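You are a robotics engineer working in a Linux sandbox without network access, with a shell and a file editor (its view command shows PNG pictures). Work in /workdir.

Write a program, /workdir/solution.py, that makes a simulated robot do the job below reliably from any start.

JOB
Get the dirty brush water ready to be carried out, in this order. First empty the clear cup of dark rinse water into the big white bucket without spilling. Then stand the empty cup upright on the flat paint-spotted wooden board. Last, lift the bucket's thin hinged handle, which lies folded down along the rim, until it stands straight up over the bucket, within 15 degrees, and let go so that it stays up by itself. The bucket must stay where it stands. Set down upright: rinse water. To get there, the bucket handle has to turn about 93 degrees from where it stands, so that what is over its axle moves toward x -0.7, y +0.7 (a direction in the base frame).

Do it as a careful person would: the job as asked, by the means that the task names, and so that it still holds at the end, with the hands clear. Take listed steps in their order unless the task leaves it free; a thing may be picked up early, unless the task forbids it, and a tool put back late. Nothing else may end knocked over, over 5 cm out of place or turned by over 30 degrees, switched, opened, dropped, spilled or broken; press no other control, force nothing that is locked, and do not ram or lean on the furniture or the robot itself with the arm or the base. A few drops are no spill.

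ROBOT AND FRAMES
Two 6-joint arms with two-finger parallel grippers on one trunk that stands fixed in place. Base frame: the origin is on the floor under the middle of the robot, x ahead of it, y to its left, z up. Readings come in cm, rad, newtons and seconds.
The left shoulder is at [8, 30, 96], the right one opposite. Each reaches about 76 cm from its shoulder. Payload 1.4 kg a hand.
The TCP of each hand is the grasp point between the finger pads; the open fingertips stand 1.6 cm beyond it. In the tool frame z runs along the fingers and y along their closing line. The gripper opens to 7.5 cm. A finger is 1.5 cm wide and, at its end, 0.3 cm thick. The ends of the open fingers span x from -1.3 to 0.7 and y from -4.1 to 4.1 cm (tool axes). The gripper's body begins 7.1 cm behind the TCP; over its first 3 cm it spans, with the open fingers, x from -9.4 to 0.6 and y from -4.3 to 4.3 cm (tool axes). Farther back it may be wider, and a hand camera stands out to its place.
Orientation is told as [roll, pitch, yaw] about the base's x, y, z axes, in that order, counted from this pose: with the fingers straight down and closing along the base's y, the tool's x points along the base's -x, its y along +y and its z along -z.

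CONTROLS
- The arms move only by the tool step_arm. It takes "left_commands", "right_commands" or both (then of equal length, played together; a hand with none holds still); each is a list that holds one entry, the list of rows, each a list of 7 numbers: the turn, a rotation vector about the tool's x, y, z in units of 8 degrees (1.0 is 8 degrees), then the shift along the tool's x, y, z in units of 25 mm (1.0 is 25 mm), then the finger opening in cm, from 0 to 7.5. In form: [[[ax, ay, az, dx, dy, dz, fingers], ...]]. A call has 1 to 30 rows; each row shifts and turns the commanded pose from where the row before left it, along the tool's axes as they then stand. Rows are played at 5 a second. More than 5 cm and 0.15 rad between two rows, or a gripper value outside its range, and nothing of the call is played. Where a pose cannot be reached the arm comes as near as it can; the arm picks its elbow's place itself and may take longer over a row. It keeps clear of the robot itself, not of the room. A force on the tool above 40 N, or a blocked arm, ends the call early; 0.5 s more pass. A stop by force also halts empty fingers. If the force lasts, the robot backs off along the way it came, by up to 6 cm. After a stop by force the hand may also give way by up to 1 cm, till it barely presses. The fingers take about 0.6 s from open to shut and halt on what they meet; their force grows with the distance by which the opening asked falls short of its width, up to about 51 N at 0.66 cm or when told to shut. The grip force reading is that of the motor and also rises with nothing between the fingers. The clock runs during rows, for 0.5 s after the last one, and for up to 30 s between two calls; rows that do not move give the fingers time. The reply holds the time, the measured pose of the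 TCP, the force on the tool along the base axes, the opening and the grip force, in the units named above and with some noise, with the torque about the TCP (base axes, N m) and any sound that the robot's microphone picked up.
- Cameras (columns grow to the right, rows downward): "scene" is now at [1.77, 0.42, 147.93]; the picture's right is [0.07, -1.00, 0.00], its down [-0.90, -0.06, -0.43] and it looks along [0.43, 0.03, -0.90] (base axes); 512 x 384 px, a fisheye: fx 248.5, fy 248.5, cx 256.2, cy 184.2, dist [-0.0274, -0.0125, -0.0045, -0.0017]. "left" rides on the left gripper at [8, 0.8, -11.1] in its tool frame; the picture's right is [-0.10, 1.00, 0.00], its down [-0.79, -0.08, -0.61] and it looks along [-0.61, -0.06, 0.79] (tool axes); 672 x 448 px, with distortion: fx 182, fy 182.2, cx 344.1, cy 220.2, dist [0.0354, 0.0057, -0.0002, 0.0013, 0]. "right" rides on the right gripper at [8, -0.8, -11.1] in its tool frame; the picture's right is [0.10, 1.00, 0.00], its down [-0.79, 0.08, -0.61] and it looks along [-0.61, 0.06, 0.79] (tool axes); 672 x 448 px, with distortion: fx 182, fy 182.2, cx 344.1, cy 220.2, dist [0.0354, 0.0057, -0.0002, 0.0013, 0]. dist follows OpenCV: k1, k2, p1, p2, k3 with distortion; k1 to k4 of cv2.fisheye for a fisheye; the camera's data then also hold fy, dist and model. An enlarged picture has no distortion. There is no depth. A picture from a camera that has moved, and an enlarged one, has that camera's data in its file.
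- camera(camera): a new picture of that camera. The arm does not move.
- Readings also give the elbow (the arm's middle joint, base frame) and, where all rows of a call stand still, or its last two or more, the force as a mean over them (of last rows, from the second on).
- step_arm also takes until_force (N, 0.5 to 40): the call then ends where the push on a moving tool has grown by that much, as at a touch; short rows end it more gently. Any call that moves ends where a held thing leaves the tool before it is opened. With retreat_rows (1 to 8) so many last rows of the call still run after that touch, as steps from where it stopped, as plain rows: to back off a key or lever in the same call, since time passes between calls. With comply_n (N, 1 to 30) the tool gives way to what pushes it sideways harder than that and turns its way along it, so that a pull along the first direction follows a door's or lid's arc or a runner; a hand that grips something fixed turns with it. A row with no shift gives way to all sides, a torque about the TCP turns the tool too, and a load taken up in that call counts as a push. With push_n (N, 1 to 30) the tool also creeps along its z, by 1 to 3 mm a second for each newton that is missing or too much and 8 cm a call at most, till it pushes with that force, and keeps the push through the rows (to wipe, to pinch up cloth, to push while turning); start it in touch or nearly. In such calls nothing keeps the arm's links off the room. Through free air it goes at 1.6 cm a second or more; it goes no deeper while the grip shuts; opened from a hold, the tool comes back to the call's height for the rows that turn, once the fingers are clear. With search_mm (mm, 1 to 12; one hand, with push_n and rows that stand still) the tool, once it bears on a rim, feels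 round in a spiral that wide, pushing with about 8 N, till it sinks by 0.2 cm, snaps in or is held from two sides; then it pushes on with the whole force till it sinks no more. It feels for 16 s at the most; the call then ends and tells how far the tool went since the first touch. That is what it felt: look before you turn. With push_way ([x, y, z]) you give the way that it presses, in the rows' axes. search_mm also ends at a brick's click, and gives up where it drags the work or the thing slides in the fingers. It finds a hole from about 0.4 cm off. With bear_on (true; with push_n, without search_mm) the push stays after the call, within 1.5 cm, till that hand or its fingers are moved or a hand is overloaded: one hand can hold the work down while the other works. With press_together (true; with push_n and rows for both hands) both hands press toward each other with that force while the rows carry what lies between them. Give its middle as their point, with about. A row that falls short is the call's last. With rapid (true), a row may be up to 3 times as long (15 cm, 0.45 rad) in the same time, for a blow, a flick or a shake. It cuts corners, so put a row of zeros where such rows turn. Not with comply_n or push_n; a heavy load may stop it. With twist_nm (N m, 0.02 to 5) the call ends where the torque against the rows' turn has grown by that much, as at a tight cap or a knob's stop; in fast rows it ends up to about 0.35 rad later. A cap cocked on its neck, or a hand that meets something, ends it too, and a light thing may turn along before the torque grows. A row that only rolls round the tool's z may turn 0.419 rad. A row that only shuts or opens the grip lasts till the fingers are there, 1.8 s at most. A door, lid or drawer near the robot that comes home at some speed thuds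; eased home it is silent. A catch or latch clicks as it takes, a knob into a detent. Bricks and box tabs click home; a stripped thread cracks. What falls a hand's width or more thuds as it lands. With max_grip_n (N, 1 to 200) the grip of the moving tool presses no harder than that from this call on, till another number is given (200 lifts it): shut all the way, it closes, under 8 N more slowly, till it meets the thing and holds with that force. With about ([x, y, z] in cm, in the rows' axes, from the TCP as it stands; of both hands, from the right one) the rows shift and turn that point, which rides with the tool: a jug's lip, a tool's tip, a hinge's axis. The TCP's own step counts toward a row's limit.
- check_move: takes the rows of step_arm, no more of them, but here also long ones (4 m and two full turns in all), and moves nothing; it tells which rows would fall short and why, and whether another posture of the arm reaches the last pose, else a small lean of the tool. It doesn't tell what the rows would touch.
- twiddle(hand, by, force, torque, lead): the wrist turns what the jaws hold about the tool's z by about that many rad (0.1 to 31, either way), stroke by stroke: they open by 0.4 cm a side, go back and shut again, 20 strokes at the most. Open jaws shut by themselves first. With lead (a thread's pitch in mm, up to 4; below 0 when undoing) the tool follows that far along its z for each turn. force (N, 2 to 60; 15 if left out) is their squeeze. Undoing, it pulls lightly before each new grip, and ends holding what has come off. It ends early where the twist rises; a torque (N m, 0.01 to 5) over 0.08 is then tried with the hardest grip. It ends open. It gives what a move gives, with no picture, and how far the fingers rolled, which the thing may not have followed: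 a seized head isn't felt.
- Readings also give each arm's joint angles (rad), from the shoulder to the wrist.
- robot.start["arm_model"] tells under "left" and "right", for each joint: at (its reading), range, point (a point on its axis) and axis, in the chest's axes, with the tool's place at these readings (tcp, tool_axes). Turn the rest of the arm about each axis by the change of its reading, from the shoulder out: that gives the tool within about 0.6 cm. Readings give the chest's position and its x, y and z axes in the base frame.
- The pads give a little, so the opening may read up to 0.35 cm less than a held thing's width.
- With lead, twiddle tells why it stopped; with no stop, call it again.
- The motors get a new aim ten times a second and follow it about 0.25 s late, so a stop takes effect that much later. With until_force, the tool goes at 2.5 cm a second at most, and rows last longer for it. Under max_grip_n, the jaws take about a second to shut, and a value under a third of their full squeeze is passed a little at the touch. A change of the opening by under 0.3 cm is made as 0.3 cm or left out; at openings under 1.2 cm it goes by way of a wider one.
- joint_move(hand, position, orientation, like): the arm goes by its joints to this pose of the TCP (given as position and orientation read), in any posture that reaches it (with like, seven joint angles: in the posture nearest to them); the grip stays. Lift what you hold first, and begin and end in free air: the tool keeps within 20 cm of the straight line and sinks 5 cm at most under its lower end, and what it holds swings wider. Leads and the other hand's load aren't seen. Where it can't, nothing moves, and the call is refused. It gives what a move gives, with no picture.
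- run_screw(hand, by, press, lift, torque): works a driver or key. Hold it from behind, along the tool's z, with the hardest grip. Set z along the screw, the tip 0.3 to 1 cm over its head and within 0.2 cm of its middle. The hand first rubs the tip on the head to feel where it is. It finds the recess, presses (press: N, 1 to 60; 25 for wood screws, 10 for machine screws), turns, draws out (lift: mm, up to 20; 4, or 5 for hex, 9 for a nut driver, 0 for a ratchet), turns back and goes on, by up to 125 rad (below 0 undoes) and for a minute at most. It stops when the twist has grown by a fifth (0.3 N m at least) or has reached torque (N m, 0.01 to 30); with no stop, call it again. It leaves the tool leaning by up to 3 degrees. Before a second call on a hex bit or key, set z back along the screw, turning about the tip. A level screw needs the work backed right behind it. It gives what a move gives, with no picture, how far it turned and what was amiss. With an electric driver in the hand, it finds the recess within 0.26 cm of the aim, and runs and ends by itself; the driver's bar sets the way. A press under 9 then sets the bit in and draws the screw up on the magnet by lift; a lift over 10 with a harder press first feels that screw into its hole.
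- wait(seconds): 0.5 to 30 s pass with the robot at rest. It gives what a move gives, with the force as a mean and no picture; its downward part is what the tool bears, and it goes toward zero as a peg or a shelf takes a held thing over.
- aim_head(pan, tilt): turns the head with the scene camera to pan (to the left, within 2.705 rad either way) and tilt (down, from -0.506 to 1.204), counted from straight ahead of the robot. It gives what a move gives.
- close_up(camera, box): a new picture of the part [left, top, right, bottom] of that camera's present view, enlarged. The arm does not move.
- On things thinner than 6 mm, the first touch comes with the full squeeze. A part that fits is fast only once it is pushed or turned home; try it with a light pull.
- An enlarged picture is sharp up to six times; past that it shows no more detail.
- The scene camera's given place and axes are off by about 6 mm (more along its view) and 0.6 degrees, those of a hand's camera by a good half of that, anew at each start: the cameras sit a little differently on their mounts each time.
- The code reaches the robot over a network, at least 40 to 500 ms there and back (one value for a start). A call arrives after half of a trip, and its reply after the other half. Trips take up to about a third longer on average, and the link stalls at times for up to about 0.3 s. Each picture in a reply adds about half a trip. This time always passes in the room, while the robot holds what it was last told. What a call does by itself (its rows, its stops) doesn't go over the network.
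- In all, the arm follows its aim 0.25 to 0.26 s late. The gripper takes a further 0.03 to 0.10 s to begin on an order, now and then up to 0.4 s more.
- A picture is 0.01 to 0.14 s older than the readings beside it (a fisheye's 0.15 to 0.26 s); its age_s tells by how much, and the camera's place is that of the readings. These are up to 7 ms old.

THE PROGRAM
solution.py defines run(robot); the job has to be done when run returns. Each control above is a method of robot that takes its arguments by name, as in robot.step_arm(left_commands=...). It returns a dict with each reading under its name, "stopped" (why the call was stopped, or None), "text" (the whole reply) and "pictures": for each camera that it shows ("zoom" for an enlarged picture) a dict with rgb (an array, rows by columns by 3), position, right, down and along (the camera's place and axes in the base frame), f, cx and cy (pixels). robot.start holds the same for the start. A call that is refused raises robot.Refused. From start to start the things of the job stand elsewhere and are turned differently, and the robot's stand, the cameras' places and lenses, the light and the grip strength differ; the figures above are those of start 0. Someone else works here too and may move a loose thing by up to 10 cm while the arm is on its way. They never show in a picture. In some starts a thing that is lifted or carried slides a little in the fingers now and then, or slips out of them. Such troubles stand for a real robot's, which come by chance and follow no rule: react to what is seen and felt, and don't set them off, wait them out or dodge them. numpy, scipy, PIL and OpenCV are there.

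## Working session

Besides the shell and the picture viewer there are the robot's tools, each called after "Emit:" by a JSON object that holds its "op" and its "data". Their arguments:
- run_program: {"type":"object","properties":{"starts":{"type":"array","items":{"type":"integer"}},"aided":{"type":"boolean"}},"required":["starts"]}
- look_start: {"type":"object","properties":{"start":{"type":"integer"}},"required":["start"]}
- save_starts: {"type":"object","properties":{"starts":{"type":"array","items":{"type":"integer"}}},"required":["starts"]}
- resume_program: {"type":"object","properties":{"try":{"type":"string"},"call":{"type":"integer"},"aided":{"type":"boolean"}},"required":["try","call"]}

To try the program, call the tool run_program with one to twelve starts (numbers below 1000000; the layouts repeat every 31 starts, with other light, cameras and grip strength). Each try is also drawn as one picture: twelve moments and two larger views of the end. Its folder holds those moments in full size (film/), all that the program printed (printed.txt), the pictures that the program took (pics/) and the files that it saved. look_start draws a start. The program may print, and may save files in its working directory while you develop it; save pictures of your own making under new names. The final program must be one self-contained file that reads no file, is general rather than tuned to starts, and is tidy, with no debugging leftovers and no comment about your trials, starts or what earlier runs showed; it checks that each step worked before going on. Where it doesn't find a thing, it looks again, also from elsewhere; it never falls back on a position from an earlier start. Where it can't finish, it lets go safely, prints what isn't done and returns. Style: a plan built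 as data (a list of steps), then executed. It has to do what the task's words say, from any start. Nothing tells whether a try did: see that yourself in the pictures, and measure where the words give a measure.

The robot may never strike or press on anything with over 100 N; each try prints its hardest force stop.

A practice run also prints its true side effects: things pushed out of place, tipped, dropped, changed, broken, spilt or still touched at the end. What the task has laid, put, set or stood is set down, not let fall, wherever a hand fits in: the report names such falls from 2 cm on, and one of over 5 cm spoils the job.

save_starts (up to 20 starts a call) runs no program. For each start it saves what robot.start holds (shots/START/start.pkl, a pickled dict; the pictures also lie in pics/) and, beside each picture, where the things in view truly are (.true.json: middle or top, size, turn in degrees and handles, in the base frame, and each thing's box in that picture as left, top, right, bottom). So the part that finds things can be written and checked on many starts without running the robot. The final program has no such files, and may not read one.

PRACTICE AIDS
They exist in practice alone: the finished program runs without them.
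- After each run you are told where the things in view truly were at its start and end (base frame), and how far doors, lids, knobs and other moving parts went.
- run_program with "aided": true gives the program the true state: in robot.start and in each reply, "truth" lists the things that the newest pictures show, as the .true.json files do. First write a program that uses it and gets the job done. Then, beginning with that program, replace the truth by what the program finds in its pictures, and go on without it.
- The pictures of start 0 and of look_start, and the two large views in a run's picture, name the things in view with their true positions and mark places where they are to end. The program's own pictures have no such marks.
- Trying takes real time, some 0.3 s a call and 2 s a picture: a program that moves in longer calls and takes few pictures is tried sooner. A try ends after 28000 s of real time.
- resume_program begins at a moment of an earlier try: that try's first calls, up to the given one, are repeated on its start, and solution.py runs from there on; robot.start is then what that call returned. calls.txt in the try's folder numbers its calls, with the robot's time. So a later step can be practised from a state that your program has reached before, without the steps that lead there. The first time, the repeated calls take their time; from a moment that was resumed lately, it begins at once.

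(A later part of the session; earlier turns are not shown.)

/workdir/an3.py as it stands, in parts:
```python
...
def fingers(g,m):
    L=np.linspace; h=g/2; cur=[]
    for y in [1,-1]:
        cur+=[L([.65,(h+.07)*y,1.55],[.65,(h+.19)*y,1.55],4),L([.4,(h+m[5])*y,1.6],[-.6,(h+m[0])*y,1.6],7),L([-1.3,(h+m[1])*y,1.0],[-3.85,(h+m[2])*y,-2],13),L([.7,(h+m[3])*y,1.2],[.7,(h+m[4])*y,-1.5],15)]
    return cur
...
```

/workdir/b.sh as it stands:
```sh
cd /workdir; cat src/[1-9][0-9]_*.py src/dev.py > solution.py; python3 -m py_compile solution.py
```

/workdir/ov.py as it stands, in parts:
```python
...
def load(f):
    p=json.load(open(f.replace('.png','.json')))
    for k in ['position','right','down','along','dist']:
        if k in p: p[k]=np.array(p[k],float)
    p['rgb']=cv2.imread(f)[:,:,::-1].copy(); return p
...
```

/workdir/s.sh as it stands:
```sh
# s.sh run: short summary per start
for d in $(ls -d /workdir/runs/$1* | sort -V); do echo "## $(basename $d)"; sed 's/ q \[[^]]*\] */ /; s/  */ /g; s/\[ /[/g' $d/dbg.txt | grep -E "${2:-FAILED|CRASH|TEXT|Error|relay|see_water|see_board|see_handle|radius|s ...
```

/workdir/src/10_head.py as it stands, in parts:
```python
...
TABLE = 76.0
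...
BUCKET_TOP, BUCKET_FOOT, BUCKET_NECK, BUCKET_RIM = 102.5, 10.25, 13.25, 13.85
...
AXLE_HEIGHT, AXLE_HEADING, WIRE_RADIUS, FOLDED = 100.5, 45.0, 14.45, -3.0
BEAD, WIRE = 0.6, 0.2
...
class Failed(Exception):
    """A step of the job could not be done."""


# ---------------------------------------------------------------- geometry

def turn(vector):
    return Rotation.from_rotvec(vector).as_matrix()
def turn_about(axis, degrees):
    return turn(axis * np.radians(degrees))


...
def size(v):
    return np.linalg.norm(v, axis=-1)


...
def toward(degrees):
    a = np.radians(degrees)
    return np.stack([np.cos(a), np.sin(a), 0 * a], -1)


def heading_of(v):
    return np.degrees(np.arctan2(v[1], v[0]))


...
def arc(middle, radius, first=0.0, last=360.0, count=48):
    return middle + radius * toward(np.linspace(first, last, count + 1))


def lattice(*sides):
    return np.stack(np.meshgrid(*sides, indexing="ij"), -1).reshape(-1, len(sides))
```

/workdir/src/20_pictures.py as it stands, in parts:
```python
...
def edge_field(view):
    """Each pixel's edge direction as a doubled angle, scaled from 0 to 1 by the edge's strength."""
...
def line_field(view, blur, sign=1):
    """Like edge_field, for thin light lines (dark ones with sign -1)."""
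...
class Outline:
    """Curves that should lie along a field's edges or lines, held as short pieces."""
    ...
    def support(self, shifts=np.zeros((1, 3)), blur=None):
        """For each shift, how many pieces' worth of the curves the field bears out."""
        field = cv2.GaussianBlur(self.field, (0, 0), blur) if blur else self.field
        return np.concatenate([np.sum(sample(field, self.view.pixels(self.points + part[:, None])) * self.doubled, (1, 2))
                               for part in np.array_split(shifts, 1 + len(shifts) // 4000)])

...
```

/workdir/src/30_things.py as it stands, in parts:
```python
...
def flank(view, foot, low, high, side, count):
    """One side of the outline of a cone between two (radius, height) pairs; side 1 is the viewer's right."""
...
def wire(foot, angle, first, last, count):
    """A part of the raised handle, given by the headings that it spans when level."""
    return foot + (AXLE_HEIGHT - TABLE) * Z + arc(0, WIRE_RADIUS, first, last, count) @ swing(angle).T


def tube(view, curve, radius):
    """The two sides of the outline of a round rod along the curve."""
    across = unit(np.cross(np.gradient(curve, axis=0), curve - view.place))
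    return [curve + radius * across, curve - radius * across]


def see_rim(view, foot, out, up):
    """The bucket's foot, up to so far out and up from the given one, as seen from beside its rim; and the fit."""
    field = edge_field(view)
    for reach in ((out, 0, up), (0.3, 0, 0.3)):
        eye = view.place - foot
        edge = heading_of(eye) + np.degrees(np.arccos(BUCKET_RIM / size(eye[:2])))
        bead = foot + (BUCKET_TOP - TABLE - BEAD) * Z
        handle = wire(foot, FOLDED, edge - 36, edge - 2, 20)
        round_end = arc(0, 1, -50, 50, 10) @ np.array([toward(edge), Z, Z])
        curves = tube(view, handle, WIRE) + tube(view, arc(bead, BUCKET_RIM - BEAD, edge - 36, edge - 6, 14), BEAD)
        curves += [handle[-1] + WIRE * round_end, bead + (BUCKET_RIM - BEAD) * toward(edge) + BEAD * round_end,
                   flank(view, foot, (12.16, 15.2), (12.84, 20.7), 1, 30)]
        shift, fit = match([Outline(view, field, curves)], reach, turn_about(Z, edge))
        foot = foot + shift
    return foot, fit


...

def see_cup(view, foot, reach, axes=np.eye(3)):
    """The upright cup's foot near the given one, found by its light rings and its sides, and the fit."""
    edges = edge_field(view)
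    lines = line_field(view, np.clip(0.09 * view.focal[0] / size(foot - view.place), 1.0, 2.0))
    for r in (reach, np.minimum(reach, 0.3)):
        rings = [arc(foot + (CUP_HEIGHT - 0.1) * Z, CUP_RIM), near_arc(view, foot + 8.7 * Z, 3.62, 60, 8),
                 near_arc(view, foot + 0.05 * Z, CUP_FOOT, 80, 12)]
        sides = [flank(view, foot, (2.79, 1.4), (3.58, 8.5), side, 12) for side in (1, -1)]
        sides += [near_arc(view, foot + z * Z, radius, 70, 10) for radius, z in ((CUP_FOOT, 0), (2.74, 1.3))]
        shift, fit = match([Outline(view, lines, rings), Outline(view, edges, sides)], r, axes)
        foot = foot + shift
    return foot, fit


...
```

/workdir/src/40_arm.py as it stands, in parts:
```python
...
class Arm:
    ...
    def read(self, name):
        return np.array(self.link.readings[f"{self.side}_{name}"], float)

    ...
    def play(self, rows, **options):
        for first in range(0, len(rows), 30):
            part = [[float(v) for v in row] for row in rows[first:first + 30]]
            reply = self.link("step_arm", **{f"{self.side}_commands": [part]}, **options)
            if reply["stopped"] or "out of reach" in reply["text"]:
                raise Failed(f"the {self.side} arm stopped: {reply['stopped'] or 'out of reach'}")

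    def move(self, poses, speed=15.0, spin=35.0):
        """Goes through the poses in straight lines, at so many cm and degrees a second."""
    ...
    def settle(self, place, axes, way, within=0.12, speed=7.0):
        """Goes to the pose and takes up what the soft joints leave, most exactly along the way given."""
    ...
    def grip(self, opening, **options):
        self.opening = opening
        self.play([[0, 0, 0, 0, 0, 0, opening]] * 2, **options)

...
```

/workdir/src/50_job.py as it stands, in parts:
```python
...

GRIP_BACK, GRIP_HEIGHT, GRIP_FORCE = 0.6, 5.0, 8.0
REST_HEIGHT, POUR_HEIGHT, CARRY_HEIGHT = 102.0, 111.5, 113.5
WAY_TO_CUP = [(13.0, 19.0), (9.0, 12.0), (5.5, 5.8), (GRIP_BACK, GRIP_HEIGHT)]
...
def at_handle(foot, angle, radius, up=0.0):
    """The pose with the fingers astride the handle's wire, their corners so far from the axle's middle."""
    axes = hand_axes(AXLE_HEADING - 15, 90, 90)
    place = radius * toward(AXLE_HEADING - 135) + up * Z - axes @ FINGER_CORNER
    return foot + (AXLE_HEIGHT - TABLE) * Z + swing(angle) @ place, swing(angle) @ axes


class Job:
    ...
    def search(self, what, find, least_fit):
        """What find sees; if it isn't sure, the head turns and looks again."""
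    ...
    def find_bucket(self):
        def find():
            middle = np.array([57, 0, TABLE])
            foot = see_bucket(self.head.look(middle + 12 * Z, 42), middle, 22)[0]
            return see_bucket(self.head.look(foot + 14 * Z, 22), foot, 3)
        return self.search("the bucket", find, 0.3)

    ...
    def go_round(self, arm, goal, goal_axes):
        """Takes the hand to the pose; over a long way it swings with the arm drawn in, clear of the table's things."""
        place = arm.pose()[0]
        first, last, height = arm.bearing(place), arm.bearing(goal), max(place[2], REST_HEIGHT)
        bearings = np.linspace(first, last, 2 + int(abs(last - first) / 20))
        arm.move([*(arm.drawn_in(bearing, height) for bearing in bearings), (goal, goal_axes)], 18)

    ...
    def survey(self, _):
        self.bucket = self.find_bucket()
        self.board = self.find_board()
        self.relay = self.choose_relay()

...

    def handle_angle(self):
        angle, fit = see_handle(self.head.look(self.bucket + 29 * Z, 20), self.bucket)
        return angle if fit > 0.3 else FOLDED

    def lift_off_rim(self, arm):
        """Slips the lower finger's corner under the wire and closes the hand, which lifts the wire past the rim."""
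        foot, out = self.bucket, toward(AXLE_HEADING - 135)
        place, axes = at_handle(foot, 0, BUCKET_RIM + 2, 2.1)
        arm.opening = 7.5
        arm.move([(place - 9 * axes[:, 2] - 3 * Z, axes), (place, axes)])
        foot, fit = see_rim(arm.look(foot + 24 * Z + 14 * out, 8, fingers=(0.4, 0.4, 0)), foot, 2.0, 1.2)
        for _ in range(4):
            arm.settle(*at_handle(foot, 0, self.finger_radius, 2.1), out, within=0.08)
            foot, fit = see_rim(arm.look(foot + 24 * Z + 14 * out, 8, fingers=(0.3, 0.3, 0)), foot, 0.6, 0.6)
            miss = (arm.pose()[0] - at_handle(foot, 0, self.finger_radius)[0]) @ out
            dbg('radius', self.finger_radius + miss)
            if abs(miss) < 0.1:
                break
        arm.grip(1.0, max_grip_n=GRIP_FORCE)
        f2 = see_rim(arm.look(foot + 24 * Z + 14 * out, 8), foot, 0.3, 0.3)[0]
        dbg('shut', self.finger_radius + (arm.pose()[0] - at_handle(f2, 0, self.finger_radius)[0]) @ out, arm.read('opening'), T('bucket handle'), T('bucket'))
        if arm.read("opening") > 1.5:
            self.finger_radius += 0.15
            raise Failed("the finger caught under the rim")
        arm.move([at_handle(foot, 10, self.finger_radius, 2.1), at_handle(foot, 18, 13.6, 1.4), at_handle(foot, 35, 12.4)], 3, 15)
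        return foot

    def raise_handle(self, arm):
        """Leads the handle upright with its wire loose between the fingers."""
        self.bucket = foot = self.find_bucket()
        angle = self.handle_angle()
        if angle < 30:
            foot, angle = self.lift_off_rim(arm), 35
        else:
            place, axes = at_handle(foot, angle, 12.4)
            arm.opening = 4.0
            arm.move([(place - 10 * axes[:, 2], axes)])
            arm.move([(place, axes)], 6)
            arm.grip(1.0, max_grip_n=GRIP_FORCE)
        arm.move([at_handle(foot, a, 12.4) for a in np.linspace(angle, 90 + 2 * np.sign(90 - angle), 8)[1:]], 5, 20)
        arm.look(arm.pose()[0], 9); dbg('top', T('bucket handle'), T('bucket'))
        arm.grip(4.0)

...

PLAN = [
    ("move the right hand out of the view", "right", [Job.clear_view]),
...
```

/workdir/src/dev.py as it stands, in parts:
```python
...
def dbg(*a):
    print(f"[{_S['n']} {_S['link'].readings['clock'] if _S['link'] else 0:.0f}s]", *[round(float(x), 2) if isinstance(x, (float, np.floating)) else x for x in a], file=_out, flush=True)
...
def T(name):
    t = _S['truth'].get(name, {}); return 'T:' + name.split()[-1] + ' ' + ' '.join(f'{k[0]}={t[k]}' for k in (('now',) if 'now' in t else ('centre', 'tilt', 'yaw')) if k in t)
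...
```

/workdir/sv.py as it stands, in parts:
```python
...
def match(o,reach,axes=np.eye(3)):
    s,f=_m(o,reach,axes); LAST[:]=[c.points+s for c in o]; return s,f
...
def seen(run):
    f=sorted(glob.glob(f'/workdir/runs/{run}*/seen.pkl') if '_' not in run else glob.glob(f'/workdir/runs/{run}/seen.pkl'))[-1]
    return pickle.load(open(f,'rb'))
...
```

View /workdir/v/a.png

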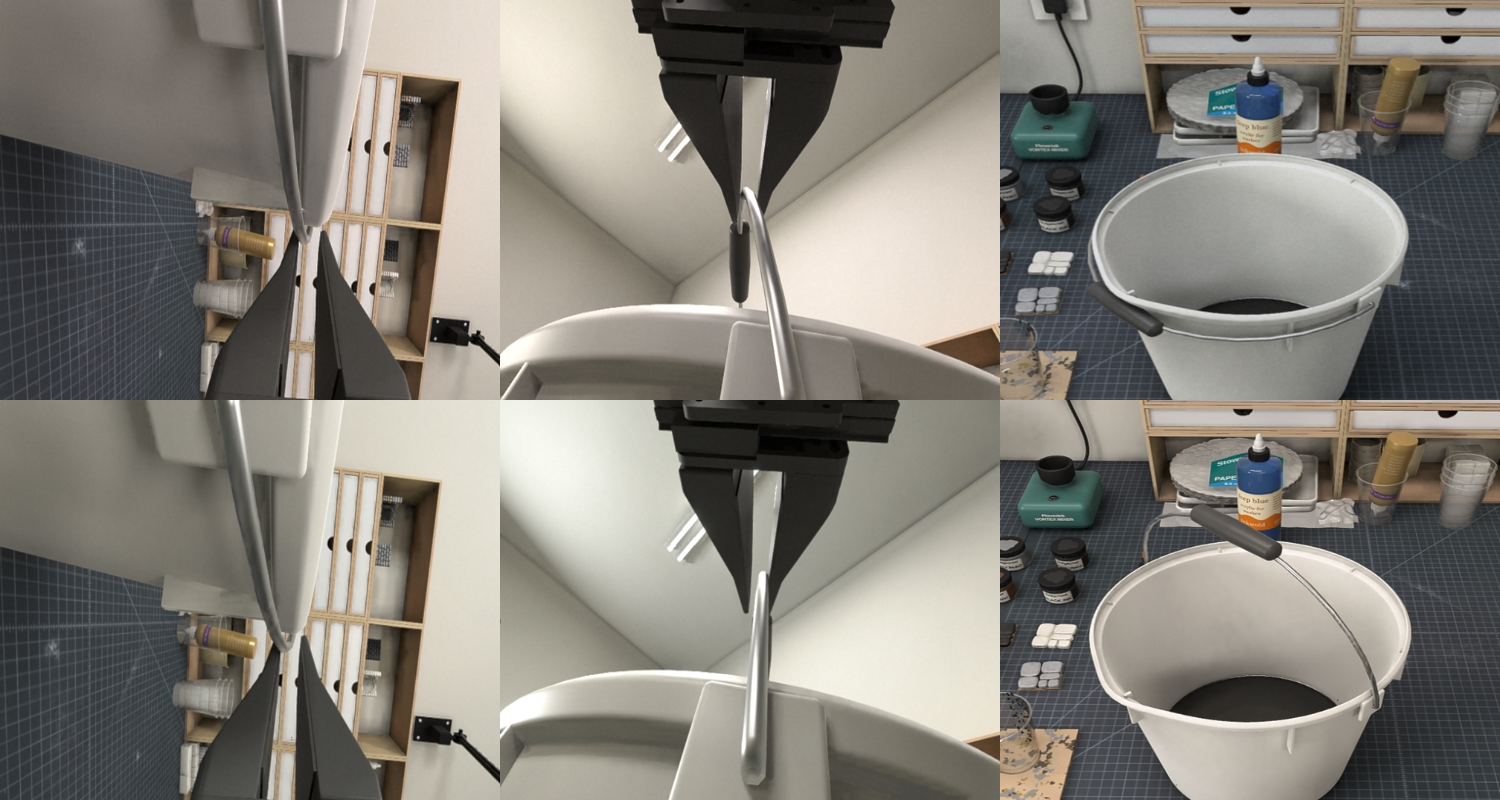

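```bash
cd /workdir && python3 - <<'EOF'
p='/workdir/src/10_head.py'; s=open(p).read()
s=s.replace('''    """A step of the job could not be done."""
''','''    """A step of the job could not be done."""


class Slipped(Failed):
    """A move was cut short because something left the fingers."""
''')
open(p,'w').write(s)
p='/workdir/src/40_arm.py'; s=open(p).read()
s=s.replace('''            if reply["stopped"] or''','''            if "left the tool" in str(reply["stopped"]):
                raise Slipped(f"the {self.side} hand lost its hold")
            if reply["stopped"] or''')
open(p,'w').write(s)
p='/workdir/src/30_things.py'; s=open(p).read()
old=s[s.index('def see_rim'):s.index('def see_cup')]
new='''def see_rim(view, foot, side, out, up):
    """The bucket's foot, up to so far out and up from the given one, as seen from beside its rim; and the fit.

    The handle lies folded on the viewer's right (side 1) or left (side -1).
    """
    field = edge_field(view)
    for reach in ((out, 0, up), (0.3, 0, 0.3)):
        eye = view.place - foot
        edge = heading_of(eye) + side * np.degrees(np.arccos(min(1, BUCKET_RIM / size(eye[:2]))))
        on_wire = AXLE_HEADING + side * (edge - AXLE_HEADING)
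        handle = wire(foot, 90 - side * (90 - FOLDED), on_wire - 36, on_wire - 2, 20)
        middle = foot + (BUCKET_TOP - TABLE - BEAD) * Z
        bead = arc(middle, BUCKET_RIM - BEAD, edge - 36 * side, edge - 6 * side, 14)
        round_end = arc(0, 1, -50, 50, 10) @ np.array([toward(edge), Z, Z])
        curves = [*tube(view, handle, WIRE), *tube(view, bead, BEAD), handle[-1] + WIRE * round_end,
                  middle + (BUCKET_RIM - BEAD) * toward(edge) + BEAD * round_end,
                  flank(view, foot, (12.16, 15.2), (12.84, 20.7), side, 30)]
        shift, fit = match([Outline(view, field, curves)], reach, turn_about(Z, edge))
        foot = foot + shift
    return foot, fit


def see_handle(view, foot):
    """The handle's angle over level, found by its wire and its black sleeve, and the fit."""
    edges, dark = edge_field(view), line_field(view, 0.6 * view.focal[0] / size(foot - view.place), -1)
    thin = line_field(view, 1.2) + line_field(view, 1.2, -1)
    middle, shifts = AXLE_HEADING - 90, lattice(*[(-0.15, 0, 0.15)] * 3)
    angles, fits = np.arange(FOLDED, 180 - FOLDED), []
    for angle in angles:
        sleeve = wire(foot, angle, middle - 16, middle + 16, 12)
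        ends = [wire(foot, angle, middle + 22 * side, middle + 75 * side, 16) for side in (1, -1)]
        outlines = [Outline(view, edges, tube(view, sleeve, 0.9)), Outline(view, dark, [sleeve]), Outline(view, thin, ends)]
        fits.append(sum(o.support(shifts) for o in outlines).max() / sum(len(o.points) for o in outlines))
    fits = np.convolve(fits, np.ones(3) / 3, "same")
    return angles[fits.argmax()], fits.max()


'''
s=s.replace(old,new); open(p,'w').write(s)

p='/workdir/src/50_job.py'; s=open(p).read()
s=s.replace("GRIP_BACK, GRIP_HEIGHT, GRIP_FORCE = 0.6, 5.0, 8.0","GRIP_BACK, GRIP_HEIGHT, GRIP_FORCE = -0.7, 5.0, 9.0")
old=s[s.index('    def handle_angle'):s.index('PLAN = [')]
new='''    def handle_angle(self):
        return self.search("the handle", lambda: see_handle(self.head.look(self.bucket + 29 * Z, 20), self.bucket), 0.2)

    def lead(self, arm, poses, speed):
        """Moves with the wire loose between the fingers, and goes on where it comes away from them."""
        for pose in poses:
            try:
                arm.move([pose], speed, 20)
            except Slipped:
                arm.move([pose], speed, 20)

    def lift_off_rim(self, arm, side):
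        """Slips the lower finger's corner under the wire and closes the hand, which lifts the wire past the rim."""
        def pose(angle, radius, up=2.1):
            return at_handle(foot, 90 - side * (90 - angle), radius, side * up)

        def look(trim, reach_out, reach_up):
            view = arm.look(foot + 24 * Z + 14 * out, 8, fingers=(trim, trim, 0))
            return see_rim(view, foot, side, reach_out, reach_up)

        foot, out = self.bucket, toward(AXLE_HEADING - 135 * side)
        place, axes = pose(0, BUCKET_RIM + 2)
        arm.opening = 7.5
        self.go_round(arm, place - 9 * axes[:, 2] - 3 * Z, axes)
        arm.move([(place, axes)])
        foot, fit = look(0.4, 2.0, 1.2)
        for _ in range(4):
            if fit < 0.2:
                raise Failed("the rim isn't where it was")
            arm.settle(*pose(0, self.finger_radius), out, within=0.08)
            foot, fit = look(0.3, 0.6, 0.6)
            miss = (arm.pose()[0] - pose(0, self.finger_radius)[0]) @ out
            dbg('radius', self.finger_radius + miss, fit)
            if abs(miss) < 0.1:
                break
        arm.grip(1.0, max_grip_n=GRIP_FORCE)
        f2 = see_rim(arm.look(foot + 24 * Z + 14 * out, 8), foot, side, 0.3, 0.3)[0]; dbg('shut', self.finger_radius + (arm.pose()[0] - pose(0, self.finger_radius)[0] + foot - f2) @ out, arm.read('opening'), T('bucket handle'), T('bucket'))
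        if arm.read("opening") > 1.5:
            self.finger_radius += 0.15
            raise Failed("the finger caught under the rim")
        self.lead(arm, [pose(10, self.finger_radius), pose(18, 13.6, 1.4), pose(35, ASTRIDE, 0)], 3)
        return foot

    def raise_handle(self, arm):
        """Leads the handle upright and lets go once it is seen to stand there."""
        self.bucket = foot = self.find_bucket()
        angle = self.handle_angle()
        side = 1 if angle < 90 else -1
        if abs(angle - 90) < UPRIGHT:
            return
        foot, aim = self.lift_off_rim(arm, side), 90 - 6 * side
        self.lead(arm, [at_handle(foot, a, ASTRIDE) for a in np.linspace(90 - 55 * side, aim, 5)[1:]], 5)
        for _ in range(8):
            miss = 90 - self.handle_angle()
            if abs(miss) > 35:
                self.finger_radius -= 0.12
                raise Failed("the handle isn't between the fingers")
            if arm.opening > 1 and abs(miss) < 5:
                return
            if arm.opening > 1 or abs(miss) < 2:
                arm.grip(1.0 if arm.opening > 1 else 4.0)
                self.link("wait", seconds=1)
            else:
                aim += 0.8 * miss
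                arm.settle(*at_handle(foot, aim, ASTRIDE), toward(AXLE_HEADING + 90), 0.15, 3)
        raise Failed("the handle doesn't stay up")

    def check_handle(self, _):
        angle = self.handle_angle()
        if abs(angle - 90) >= UPRIGHT:
            raise Failed(f"the handle stands at {angle:.0f} degrees")


'''
s=s.replace(old,new)
s=s.replace("REST_HEIGHT, POUR","ASTRIDE, UPRIGHT = 12.4, 11.0\nREST_HEIGHT, POUR")
s=s.replace("self.bucket = foot = self.find_bucket()","self.bucket = self.find_bucket()")
open(p,'w').write(s)
EOF
sh b.sh
```

```text
(no output)
```

Emit:
{"op": "run_program", "data": {"starts": [0,13,17,12], "aided": true}}

```text
start 0: the program ran to its end; ended at 155 s after 137 calls; force stops 0; side effects: none; picture: runs/019_start0/film.png
truly, at the start (base frame, cm): rinse water cup middle [54.4, -31.5, 81.0], turned -99.0 degrees; bucket middle [60.0, 2.0, 89.2], turned 45.0 degrees; drying board middle [56.0, 28.0, 76.3], turned 0.0 degrees; bucket handle middle [69.4, -7.4, 99.8], turned to 93.0 degrees (shut 93.0, open -93.0); used paper towel middle [52.5, -51.0, 76.4], its own corners [[61.8, -47.1, 76.9], [45.2, -44.5, 76.0], [43.3, -55.1, 76.4], [59.8, -57.6, 76.3]], 100% lying open; grey floor tile middle [73.0, 29.0, 76.4], turned -85.0 degrees; single doorway tile middle [73.0, 37.5, 78.9], turned -90.0 degrees; coiled steel cable middle [50.3, -82.0, 105.7]; palette lid middle [62.9, -35.3, 76.9], turned -90.0 degrees; fine paint brush middle [68.8, -51.0, 76.3], turned 86.0 degrees; overhead camera middle [64.6, -34.0, 102.7], turned to -35.0 degrees (shut -35.0, open 35.0); castle grey paint bottle cap middle [74.5, -59.5, 87.5], turned -150.0 degrees; bare floor tile middle [81.5, 29.0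, 76.3], turned -93.0 degrees; castle grey paint bottle middle [74.5, -59.5, 81.2], turned -150.0 degrees; corner doorway tile middle [71.5, -39.2, 78.9], turned 160.0 degrees; primed floor tile middle [81.5, 37.0, 76.4], turned -89.0 degrees
truly, at the end (base frame, cm): rinse water cup middle [57.0, 27.6, 81.6], turned -105.0 degrees; bucket middle [60.0, 2.0, 89.2], turned 45.0 degrees; drying board middle [56.0, 28.0, 76.3], turned 0.0 degrees; bucket handle middle [59.7, 2.3, 113.8], turned to -1.6 degrees (shut 93.0, open -93.0); used paper towel middle [52.5, -51.0, 76.4], its own corners [[61.8, -47.1, 76.9], [45.2, -44.5, 76.0], [43.3, -55.1, 76.4], [59.8, -57.6, 76.3]], 100% lying open; overhead camera middle [64.6, -34.0, 102.7], turned to -35.0 degrees (shut -35.0, open 35.0); coiled steel cable middle [50.3, -82.0, 105.7]
truly, parts that move: bucket handle turns from 93 (shut) to -93 (open) degrees: 93 at the start, -4 to 93 on the way, -1.6 at the end; overhead camera turns from -35 (shut) to 35 (open) degrees: -35 at the start, -35 to -35 on the way, -35 at the end; overhead camera record key slides from 0 (shut) to 2 (open) mm: -0 at the start, -0 to -0 on the way, -0 at the end
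raise the bucket's handle: the handle isn't between the fingers

start 13: the program ran to its end; ended at 169 s after 124 calls; force stops 0; side effects: none; picture: runs/019_start13/film.png
truly, at the start (base frame, cm): rinse water cup middle [64.7, -34.3, 81.0], turned 91.0 degrees; bucket middle [60.0, -8.0, 89.2], turned 45.0 degrees; drying board middle [56.0, 18.0, 76.3], turned 0.0 degrees; palette lid middle [62.9, -45.3, 76.9], turned -90.0 degrees; overhead camera middle [64.6, -44.0, 102.7], turned to -35.0 degrees (shut -35.0, open 35.0); used paper towel middle [52.5, -61.0, 76.4], its own corners [[61.8, -57.1, 76.9], [45.2, -54.5, 76.0], [43.3, -65.1, 76.4], [59.8, -67.6, 76.3]], 100% lying open; single doorway tile middle [73.0, 27.5, 78.9], turned -90.0 degrees; grey floor tile middle [73.0, 19.0, 76.4], turned -85.0 degrees; primed floor tile middle [81.5, 27.0, 76.4], turned -89.0 degrees; fine paint brush middle [68.8, -61.0, 76.3], turned 86.0 degrees; bare floor tile middle [81.5, 19.0, 76.3], turned -93.0 degrees
truly, at the end (base frame, cm): rinse water cup middle [56.3, 17.8, 81.6], turned 111.0 degrees; bucket middle [60.0, -8.0, 89.2], turned 45.0 degrees; drying board middle [56.0, 18.0, 76.3], turned 0.0 degrees; bucket handle middle [61.2, -9.2, 113.7], turned to 7.5 degrees (shut 93.0, open -93.0); overhead camera middle [64.6, -44.0, 102.7], turned to -35.0 degrees (shut -35.0, open 35.0); used paper towel middle [52.5, -61.0, 76.4], its own corners [[61.8, -57.1, 76.9], [45.2, -54.5, 76.0], [43.3, -65.1, 76.4], [59.8, -67.6, 76.3]], 100% lying open; palette lid middle [62.9, -45.3, 76.9], turned -90.0 degrees
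truly, parts that move: overhead camera turns from -35 (shut) to 35 (open) degrees: -35 at the start, -35 to -35 on the way, -35 at the end; bucket handle turns from 93 (shut) to -93 (open) degrees: 93 at the start, 7.5 to 93 on the way, 7.5 at the end; overhead camera record key slides from 0 (shut) to 2 (open) mm: -0 at the start, -0 to -0 on the way, -0 at the end
raise the bucket's handle: the handle isn't between the fingers

start 17: the program ran to its end; ended at 196 s after 167 calls; force stops 0; side effects: none; picture: runs/019_start17/film.png
truly, at the start (base frame, cm): rinse water cup middle [42.4, -40.2, 81.0], turned -140.0 degrees; bucket middle [50.0, -3.0, 89.2], turned 45.0 degrees; drying board middle [46.7, 23.6, 76.3], turned -179.0 degrees; bucket handle middle [59.4, -12.4, 99.8], turned to 93.0 degrees (shut 93.0, open -93.0); used paper towel middle [42.5, -56.0, 76.4], its own corners [[51.8, -52.1, 76.9], [35.2, -49.5, 76.0], [33.3, -60.1, 76.4], [49.8, -62.6, 76.3]], 100% lying open; single doorway tile middle [63.0, 32.5, 78.9], turned -90.0 degrees; grey floor tile middle [63.0, 24.0, 76.4], turned -85.0 degrees; palette lid middle [52.9, -40.3, 76.9], turned -90.0 degrees; fine paint brush middle [58.8, -56.0, 76.3], turned 86.0 degrees; primed floor tile middle [71.5, 32.0, 76.4], turned -89.0 degrees; overhead camera middle [54.6, -39.0, 102.7], turned to -35.0 degrees (shut -35.0, open 35.0); bare floor tile middle [71.5, 24.0, 76.3], turned -93.0 degrees; castle grey paint bottle cap middle [64.5, -64.5, 87.5], turned -150.0 degrees; corner doorway tile middle [61.5, -44.2, 78.9], turned 160.0 degrees; coiled steel cable middle [40.3, -87.0, 105.7]; castle grey paint bottle middle [64.5, -64.5, 81.2], turned -150.0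 degrees
truly, at the end (base frame, cm): rinse water cup middle [48.3, 23.1, 81.6], turned -136.0 degrees; bucket middle [50.0, -3.0, 89.2], turned 45.0 degrees; drying board middle [46.8, 23.6, 76.3], turned -179.0 degrees; bucket handle middle [50.7, -3.7, 113.8], turned to 4.1 degrees (shut 93.0, open -93.0); overhead camera middle [54.6, -39.0, 102.7], turned to -35.0 degrees (shut -35.0, open 35.0); used paper towel middle [42.5, -56.0, 76.4], its own corners [[51.8, -52.1, 76.9], [35.2, -49.5, 76.0], [33.3, -60.1, 76.4], [49.8, -62.6, 76.3]], 100% lying open; palette lid middle [52.9, -40.3, 76.9], turned -90.0 degrees; corner doorway tile middle [61.5, -44.2, 78.9], turned 160.0 degrees; fine paint brush middle [58.8, -56.0, 76.3], turned 86.0 degrees; coiled steel cable middle [40.3, -87.0, 105.7]; castle grey paint bottle cap middle [64.5, -64.5, 87.5], turned -150.0 degrees; single doorway tile middle [63.0, 32.5, 78.9], turned -90.0 degrees
truly, parts that move: bucket handle turns from 93 (shut) to -93 (open) degrees: 93 at the start, 4.1 to 93 on the way, 4.1 at the end; overhead camera turns from -35 (shut) to 35 (open) degrees: -35 at the start, -35 to -35 on the way, -35 at the end; overhead camera record key slides from 0 (shut) to 2 (open) mm: -0 at the start, -0 to -0 on the way, -0 at the end
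stand the cup on the board: the cup isn't on the middle of the board
raise the bucket's handle: the handle isn't between the fingers

start 12: the program ran to its end; ended at 285 s after 212 calls; force stops 0; side effects: bucket was pushed out of place; picture: runs/019_start12/film.png
truly, at the start (base frame, cm): rinse water cup middle [44.7, -29.3, 81.0], turned 1.0 degrees; bucket middle [50.0, 2.0, 89.2], turned 45.0 degrees; drying board middle [46.0, 28.0, 76.3], turned 0.0 degrees; bucket handle middle [59.4, -7.4, 99.8], turned to 93.0 degrees (shut 93.0, open -93.0); used paper towel middle [42.5, -51.0, 76.4], its own corners [[51.8, -47.1, 76.9], [35.2, -44.5, 76.0], [33.3, -55.1, 76.4], [49.8, -57.6, 76.3]], 100% lying open; grey floor tile middle [63.0, 29.0, 76.4], turned -85.0 degrees; single doorway tile middle [63.0, 37.5, 78.9], turned -90.0 degrees; fine paint brush middle [58.8, -51.0, 76.3], turned 86.0 degrees; palette lid middle [52.9, -35.3, 76.9], turned -90.0 degrees; castle grey paint bottle cap middle [64.5, -59.5, 87.5], turned -150.0 degrees; overhead camera middle [54.6, -34.0, 102.7], turned to -35.0 degrees (shut -35.0, open 35.0); coiled steel cable middle [40.3, -82.0, 105.7]; bare floor tile middle [71.5, 29.0, 76.3], turned -93.0 degrees; castle grey paint bottle middle [64.5, -59.5, 81.2], turned -150.0 degrees; primed floor tile middle [71.5, 37.0, 76.4], turned -89.0 degrees; corner doorway tile middle [61.5, -39.2, 78.9], turned 160.0 degrees
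truly, at the end (base frame, cm): rinse water cup middle [49.4, 30.5, 81.6], turned 34.0 degrees; bucket middle [62.0, 19.2, 89.2], turned -24.0 degrees; drying board middle [46.5, 30.5, 76.3], turned 17.0 degrees; bucket handle middle [56.7, 7.1, 99.8], turned to 93.0 degrees (shut 93.0, open -93.0); overhead camera middle [54.6, -34.0, 102.7], turned to -35.0 degrees (shut -35.0, open 35.0); used paper towel middle [42.5, -51.0, 76.4], its own corners [[51.8, -47.1, 76.9], [35.2, -44.5, 76.0], [33.3, -55.1, 76.4], [49.8, -57.6, 76.3]], 100% lying open; overhead camera record key middle [56.3, -31.1, 103.5], slid to -0.0 (shut 0.0, open 0.2); palette lid middle [52.9, -35.3, 76.9], turned -90.0 degrees; coiled steel cable middle [40.3, -82.0, 105.7]; fine paint brush middle [58.8, -51.0, 76.3], turned 86.0 degrees; corner doorway tile middle [61.5, -39.2, 78.9], turned 160.0 degrees; castle grey paint bottle cap middle [64.5, -59.5, 87.5], turned -150.0 degrees; single doorway tile middle [63.0, 37.6, 78.9], turned -90.0 degrees; castle grey paint bottle middle [64.5, -59.5, 81.2], turned -150.0 degrees
truly, parts that move: bucket handle turns from 93 (shut) to -93 (open) degrees: 93 at the start, 93 to 93 on the way, 93 at the end; overhead camera turns from -35 (shut) to 35 (open) degrees: -35 at the start, -35 to -35 on the way, -35 at the end; overhead camera record key slides from 0 (shut) to 2 (open) mm: -0 at the start, -0 to -0 on the way, -0 at the end
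stand the cup on the board: the cup isn't on the middle of the board
stand the cup on the board: the cup isn't on the middle of the board
stand the cup on the board: the cup isn't on the middle of the board
Not done: stand the cup on the board; raise the bucket's handle
```

```bash
cd /workdir && sh s.sh 019 'FAILED|CRASH|TEXT|Error|see_handle|shut'
```

```text
## 019_start0
[101 110s] see_handle 8.0 0.43 T:handle n=93.0
[110 128s] shut 14.1 0.97 T:handle n=84.8 T:bucket c=[60.0, 2.0, 89.2] t=0 y=45.0
[118 138s] see_handle 87.0 0.37 T:handle n=1.7
[120 139s] see_handle 88.0 0.37 T:handle n=1.1
[125 143s] see_handle 93.0 0.37 T:handle n=-4.0
[128 144s] see_handle 93.0 0.36 T:handle n=-4.0
[130 146s] see_handle 11.0 0.34 T:handle n=-1.7
[130 146s] FAILED the handle isn't between the fingers
[136 154s] see_handle 91.0 0.39 T:handle n=-1.6
[137 154s] see_handle 91.0 0.39 T:handle n=-1.6
## 019_start12
[117 166s] FAILED the cup isn't on the middle of the board
[165 224s] FAILED the cup isn't on the middle of the board
[212 280s] FAILED the cup isn't on the middle of the board
## 019_start13
[102 128s] see_handle 11.0 0.39 T:handle n=93.0
[109 147s] shut 13.75 0.99 T:handle n=81.7 T:bucket c=[60.0, -8.0, 89.2] t=0 y=45.0
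[117 158s] see_handle 167.0 0.33 T:handle n=7.5
[117 158s] FAILED the handle isn't between the fingers
[123 167s] see_handle 83.0 0.4 T:handle n=7.5
[124 167s] see_handle 83.0 0.4 T:handle n=7.5
## 019_start17
[97 116s] FAILED the cup isn't on the middle of the board
[143 156s] see_handle 9.0 0.44 T:handle n=93.0
[152 176s] shut 14.17 1.01 T:handle n=81.4 T:bucket c=[50.0, -3.0, 89.2] t=0 y=45.0
[160 186s] see_handle 12.0 0.37 T:handle n=4.1
[160 186s] FAILED the handle isn't between the fingers
[166 195s] see_handle 85.0 0.42 T:handle n=4.1
[167 195s] see_handle 85.0 0.42 T:handle n=4.1
```

```bash
cd /workdir && grep -vE 'mount|offsets' runs/019_start12/dbg.txt | sed 's/  */ /g; s/\[ /[/g' | awk -F'[[ ]' '$2>=27 && $2<=58' | cut -c1-150; python3 - <<'EOF'
import pickle
last=None
for n,name,d,a,k,r,t in pickle.load(open('/workdir/runs/019_start12/seen.pkl','rb')):
    x=(t['bucket']['centre'],t['drying board']['centre'])
    if x!=last: print(n,name,x); last=x
EOF
```

```text
[27 32s] r 5 p [46.02, -29.25, 81.19] F [-5.0, -0.6, 3.8] g 7.5 0.0 q [0.01 0.39 2.61 -0.89 1.54 0. ] 
[28 33s] r 1 p [46.17, -29.21, 81.12] F [-0.1, -0.6, 5.2] g 7.5 0.0 q [0.01 0.4 2.61 -0.91 1.54 0. ] 
[29 34s] r 1 p [45.8, -29.2, 80.63] F [0.0, 0.3, 2.3] g 7.5 0.1 q [0.01 0.41 2.62 -0.92 1.54 0. ] 
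[30 36s] r 2 p [45.79, -29.23, 80.62] F [0.2, -0.1, 1.7] g 6.72 6.9 q [0.01 0.41 2.62 -0.92 1.54 0. ] 
[31 38s] r 5 p [44.22, -29.29, 82.91] F [3.3, 0.1, -4.0] g 6.72 6.4 q [0.01 0.24 2.64 -0.74 1.54 0. ] 
[31 38s] == pour right
[32 42s] r 18 p [36.77, -21.62, 112.91] F [-2.8, -1.6, -6.5] g 6.72 6.3 q [0.3 -0.46 1.89 0.69 1.65 0.06] 
[33 45s] r 9 p [43.58, -2.5, 113.7] F [-1.0, -3.0, -2.6] g 6.72 6.3 q [0.77 0.15 1.33 0.7 2.04 0.3 ] 
[34 45s] see_cup [43.53 -2.58 108.85] 0.34 T:cup c=[42.5, -2.5, 114.0] t=2 y=11.0
[34 45s] held [0.38 0.22 -0.12] 6.72 [43.81 -2.61 113.97]
[35 53s] r 30 p [46.64, 6.27, 113.56] F [3.9, 1.1, 1.2] g 6.62 7.6 q [0.46 0.38 1.49 0.07 0.81 1.69] 
[36 55s] r 3 p [47.0, 5.42, 114.8] F [2.4, 1.5, 3.0] g 6.62 7.1 q [0.43 0.38 1.58 -0.15 0.73 1.92] 
[38 62s] r 16 p [43.72, -2.33, 112.67] F [6.1, 6.0, 5.4] g 6.62 7.0 q [0.76 0.16 1.34 0.7 2.03 0.33] 
[39 62s] see_cup [43.22 -3.04 108.14] 0.21 T:cup c=[43.5, -2.1, 113.0] t=9 y=11.0
[39 62s] held [0.04 -0.48 0.19] 6.62 [43.96 -2.43 112.94]
[40 62s] see_water 0.03 T:bucket c=[50.0, 2.0, 89.2] t=0 y=45.0
[40 62s] == take_cup right
[40 62s] == pass_cup right
[41 67s] r 16 p [33.63, -19.56, 91.28] F [-0.6, 0.6, 2.9] g 6.62 6.9 q [0.35 -0.54 2.83 -0.2 1.56 0.02] 
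[42 69s] r 5 p [39.16, -17.54, 84.29] F [-3.9, -0.7, 2.0] g 6.62 7.0 q [0.35 0.09 2.76 -0.73 1.55 0.01] 
[43 70s] r 1 p [39.79, -17.27, 84.76] F [-1.7, 0.7, -0.6] g 6.62 6.6 q [0.35 0.09 2.73 -0.72 1.55 0.01] 
[44 70s] see_cup [40.26 -17.17 80.48] 0.19 T:cup c=[39.8, -17.2, 85.3] t=10 y=20.0
[44 70s] held [0.88 0.54 0.48] 6.62 [40.04 -17.48 85. ]
[45 72s] r 3 p [40.06, -17.18, 83.65] F [0.8, 0.8, 2.7] g 6.62 6.6 q [0.35 0.16 2.74 -0.8 1.55 0.01] 
[46 73s] r 1 p [40.03, -17.18, 83.07] F [-0.3, 0.0, 2.4] g 6.62 7.3 q [0.35 0.2 2.74 -0.83 1.55 0.01] 
[47 74s] r 1 p [40.11, -17.13, 82.57] F [0.2, 0.3, 1.9] g 6.62 7.1 q [0.35 0.23 2.74 -0.86 1.55 0.01] 
[48 75s] r 1 p [40.08, -17.1, 82.07] F [1.4, -0.7, 2.8] g 6.62 6.6 q [0.35 0.25 2.74 -0.89 1.55 0.01] 
[49 76s] r 1 p [40.09, -17.07, 81.57] F [0.5, 0.0, 5.4] g 6.62 7.1 q [0.35 0.28 2.75 -0.92 1.55 0.01] 
[50 77s] r 1 p [40.07, -17.15, 81.13] F [-0.1, 0.5, 2.1] g 6.62 6.6 q [0.35 0.31 2.75 -0.95 1.55 0.01] 
[51 78s] r 1 p [40.16, -17.08, 80.81] F [0.2, -0.3, 2.8] g 6.62 6.7 q [0.35 0.34 2.75 -0.99 1.55 0.01] 
[52 79s] r 1 p [40.51, -17.02, 80.76] F [-0.2, 0.1, 3.8] g 6.62 7.1 q [0.35 0.36 2.75 -1.03 1.55 0.01] 
[53 79s] see_cup [40.78 -17.06 76.09] 0.24 T:cup c=[40.2, -17.1, 81.3] t=8 y=20.0
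[53 79s] held [0.55 0.38 0.09] 6.62 [40.75 -17.23 81.02]
[53 79s] == withdraw right
[54 81s] r 2 p [40.49, -17.06, 80.65] F [0.2, -0.2, 2.6] g 7.5 0.1 q [0.35 0.37 2.75 -1.03 1.55 0.01] 
[55 84s] r 9 p [34.45, -19.18, 91.77] F [0.0, -0.5, -4.4] g 7.5 0.1 q [0.35 -0.49 2.76 -0.15 1.55 0. ] 
[56 88s] r 13 p [28.13, -45.0, 101.9] F [-1.3, 1.9, -2.8] g 7.5 0.0 q [-0.61 -0.79 2.47 0.42 1.55 0.01] 
[56 88s] == take_cup left
[57 88s] see_cup [41.54 -16.67 76. ] 0.53 T:cup c=[41.0, -16.9, 81.0] t=0 y=20.0
[58 88s] see_cup [41.53 -16.69 76. ] 0.53 T:cup c=[41.0, -16.9, 81.0] t=0 y=20.0
6 see_bucket ([50.0, 2.0, 89.2], [46.0, 28.0, 76.3])
84 see_cup ([61.2, 19.4, 89.2], [45.9, 30.5, 76.3])
87 see_board ([61.1, 19.4, 89.2], [45.9, 30.5, 76.3])
139 see_cup ([61.8, 19.2, 89.2], [45.9, 30.5, 76.3])
186 see_cup ([62.0, 19.2, 89.2], [45.9, 30.5, 76.3])
202 see_cup ([62.0, 19.2, 89.2], [46.5, 30.5, 76.3])
```

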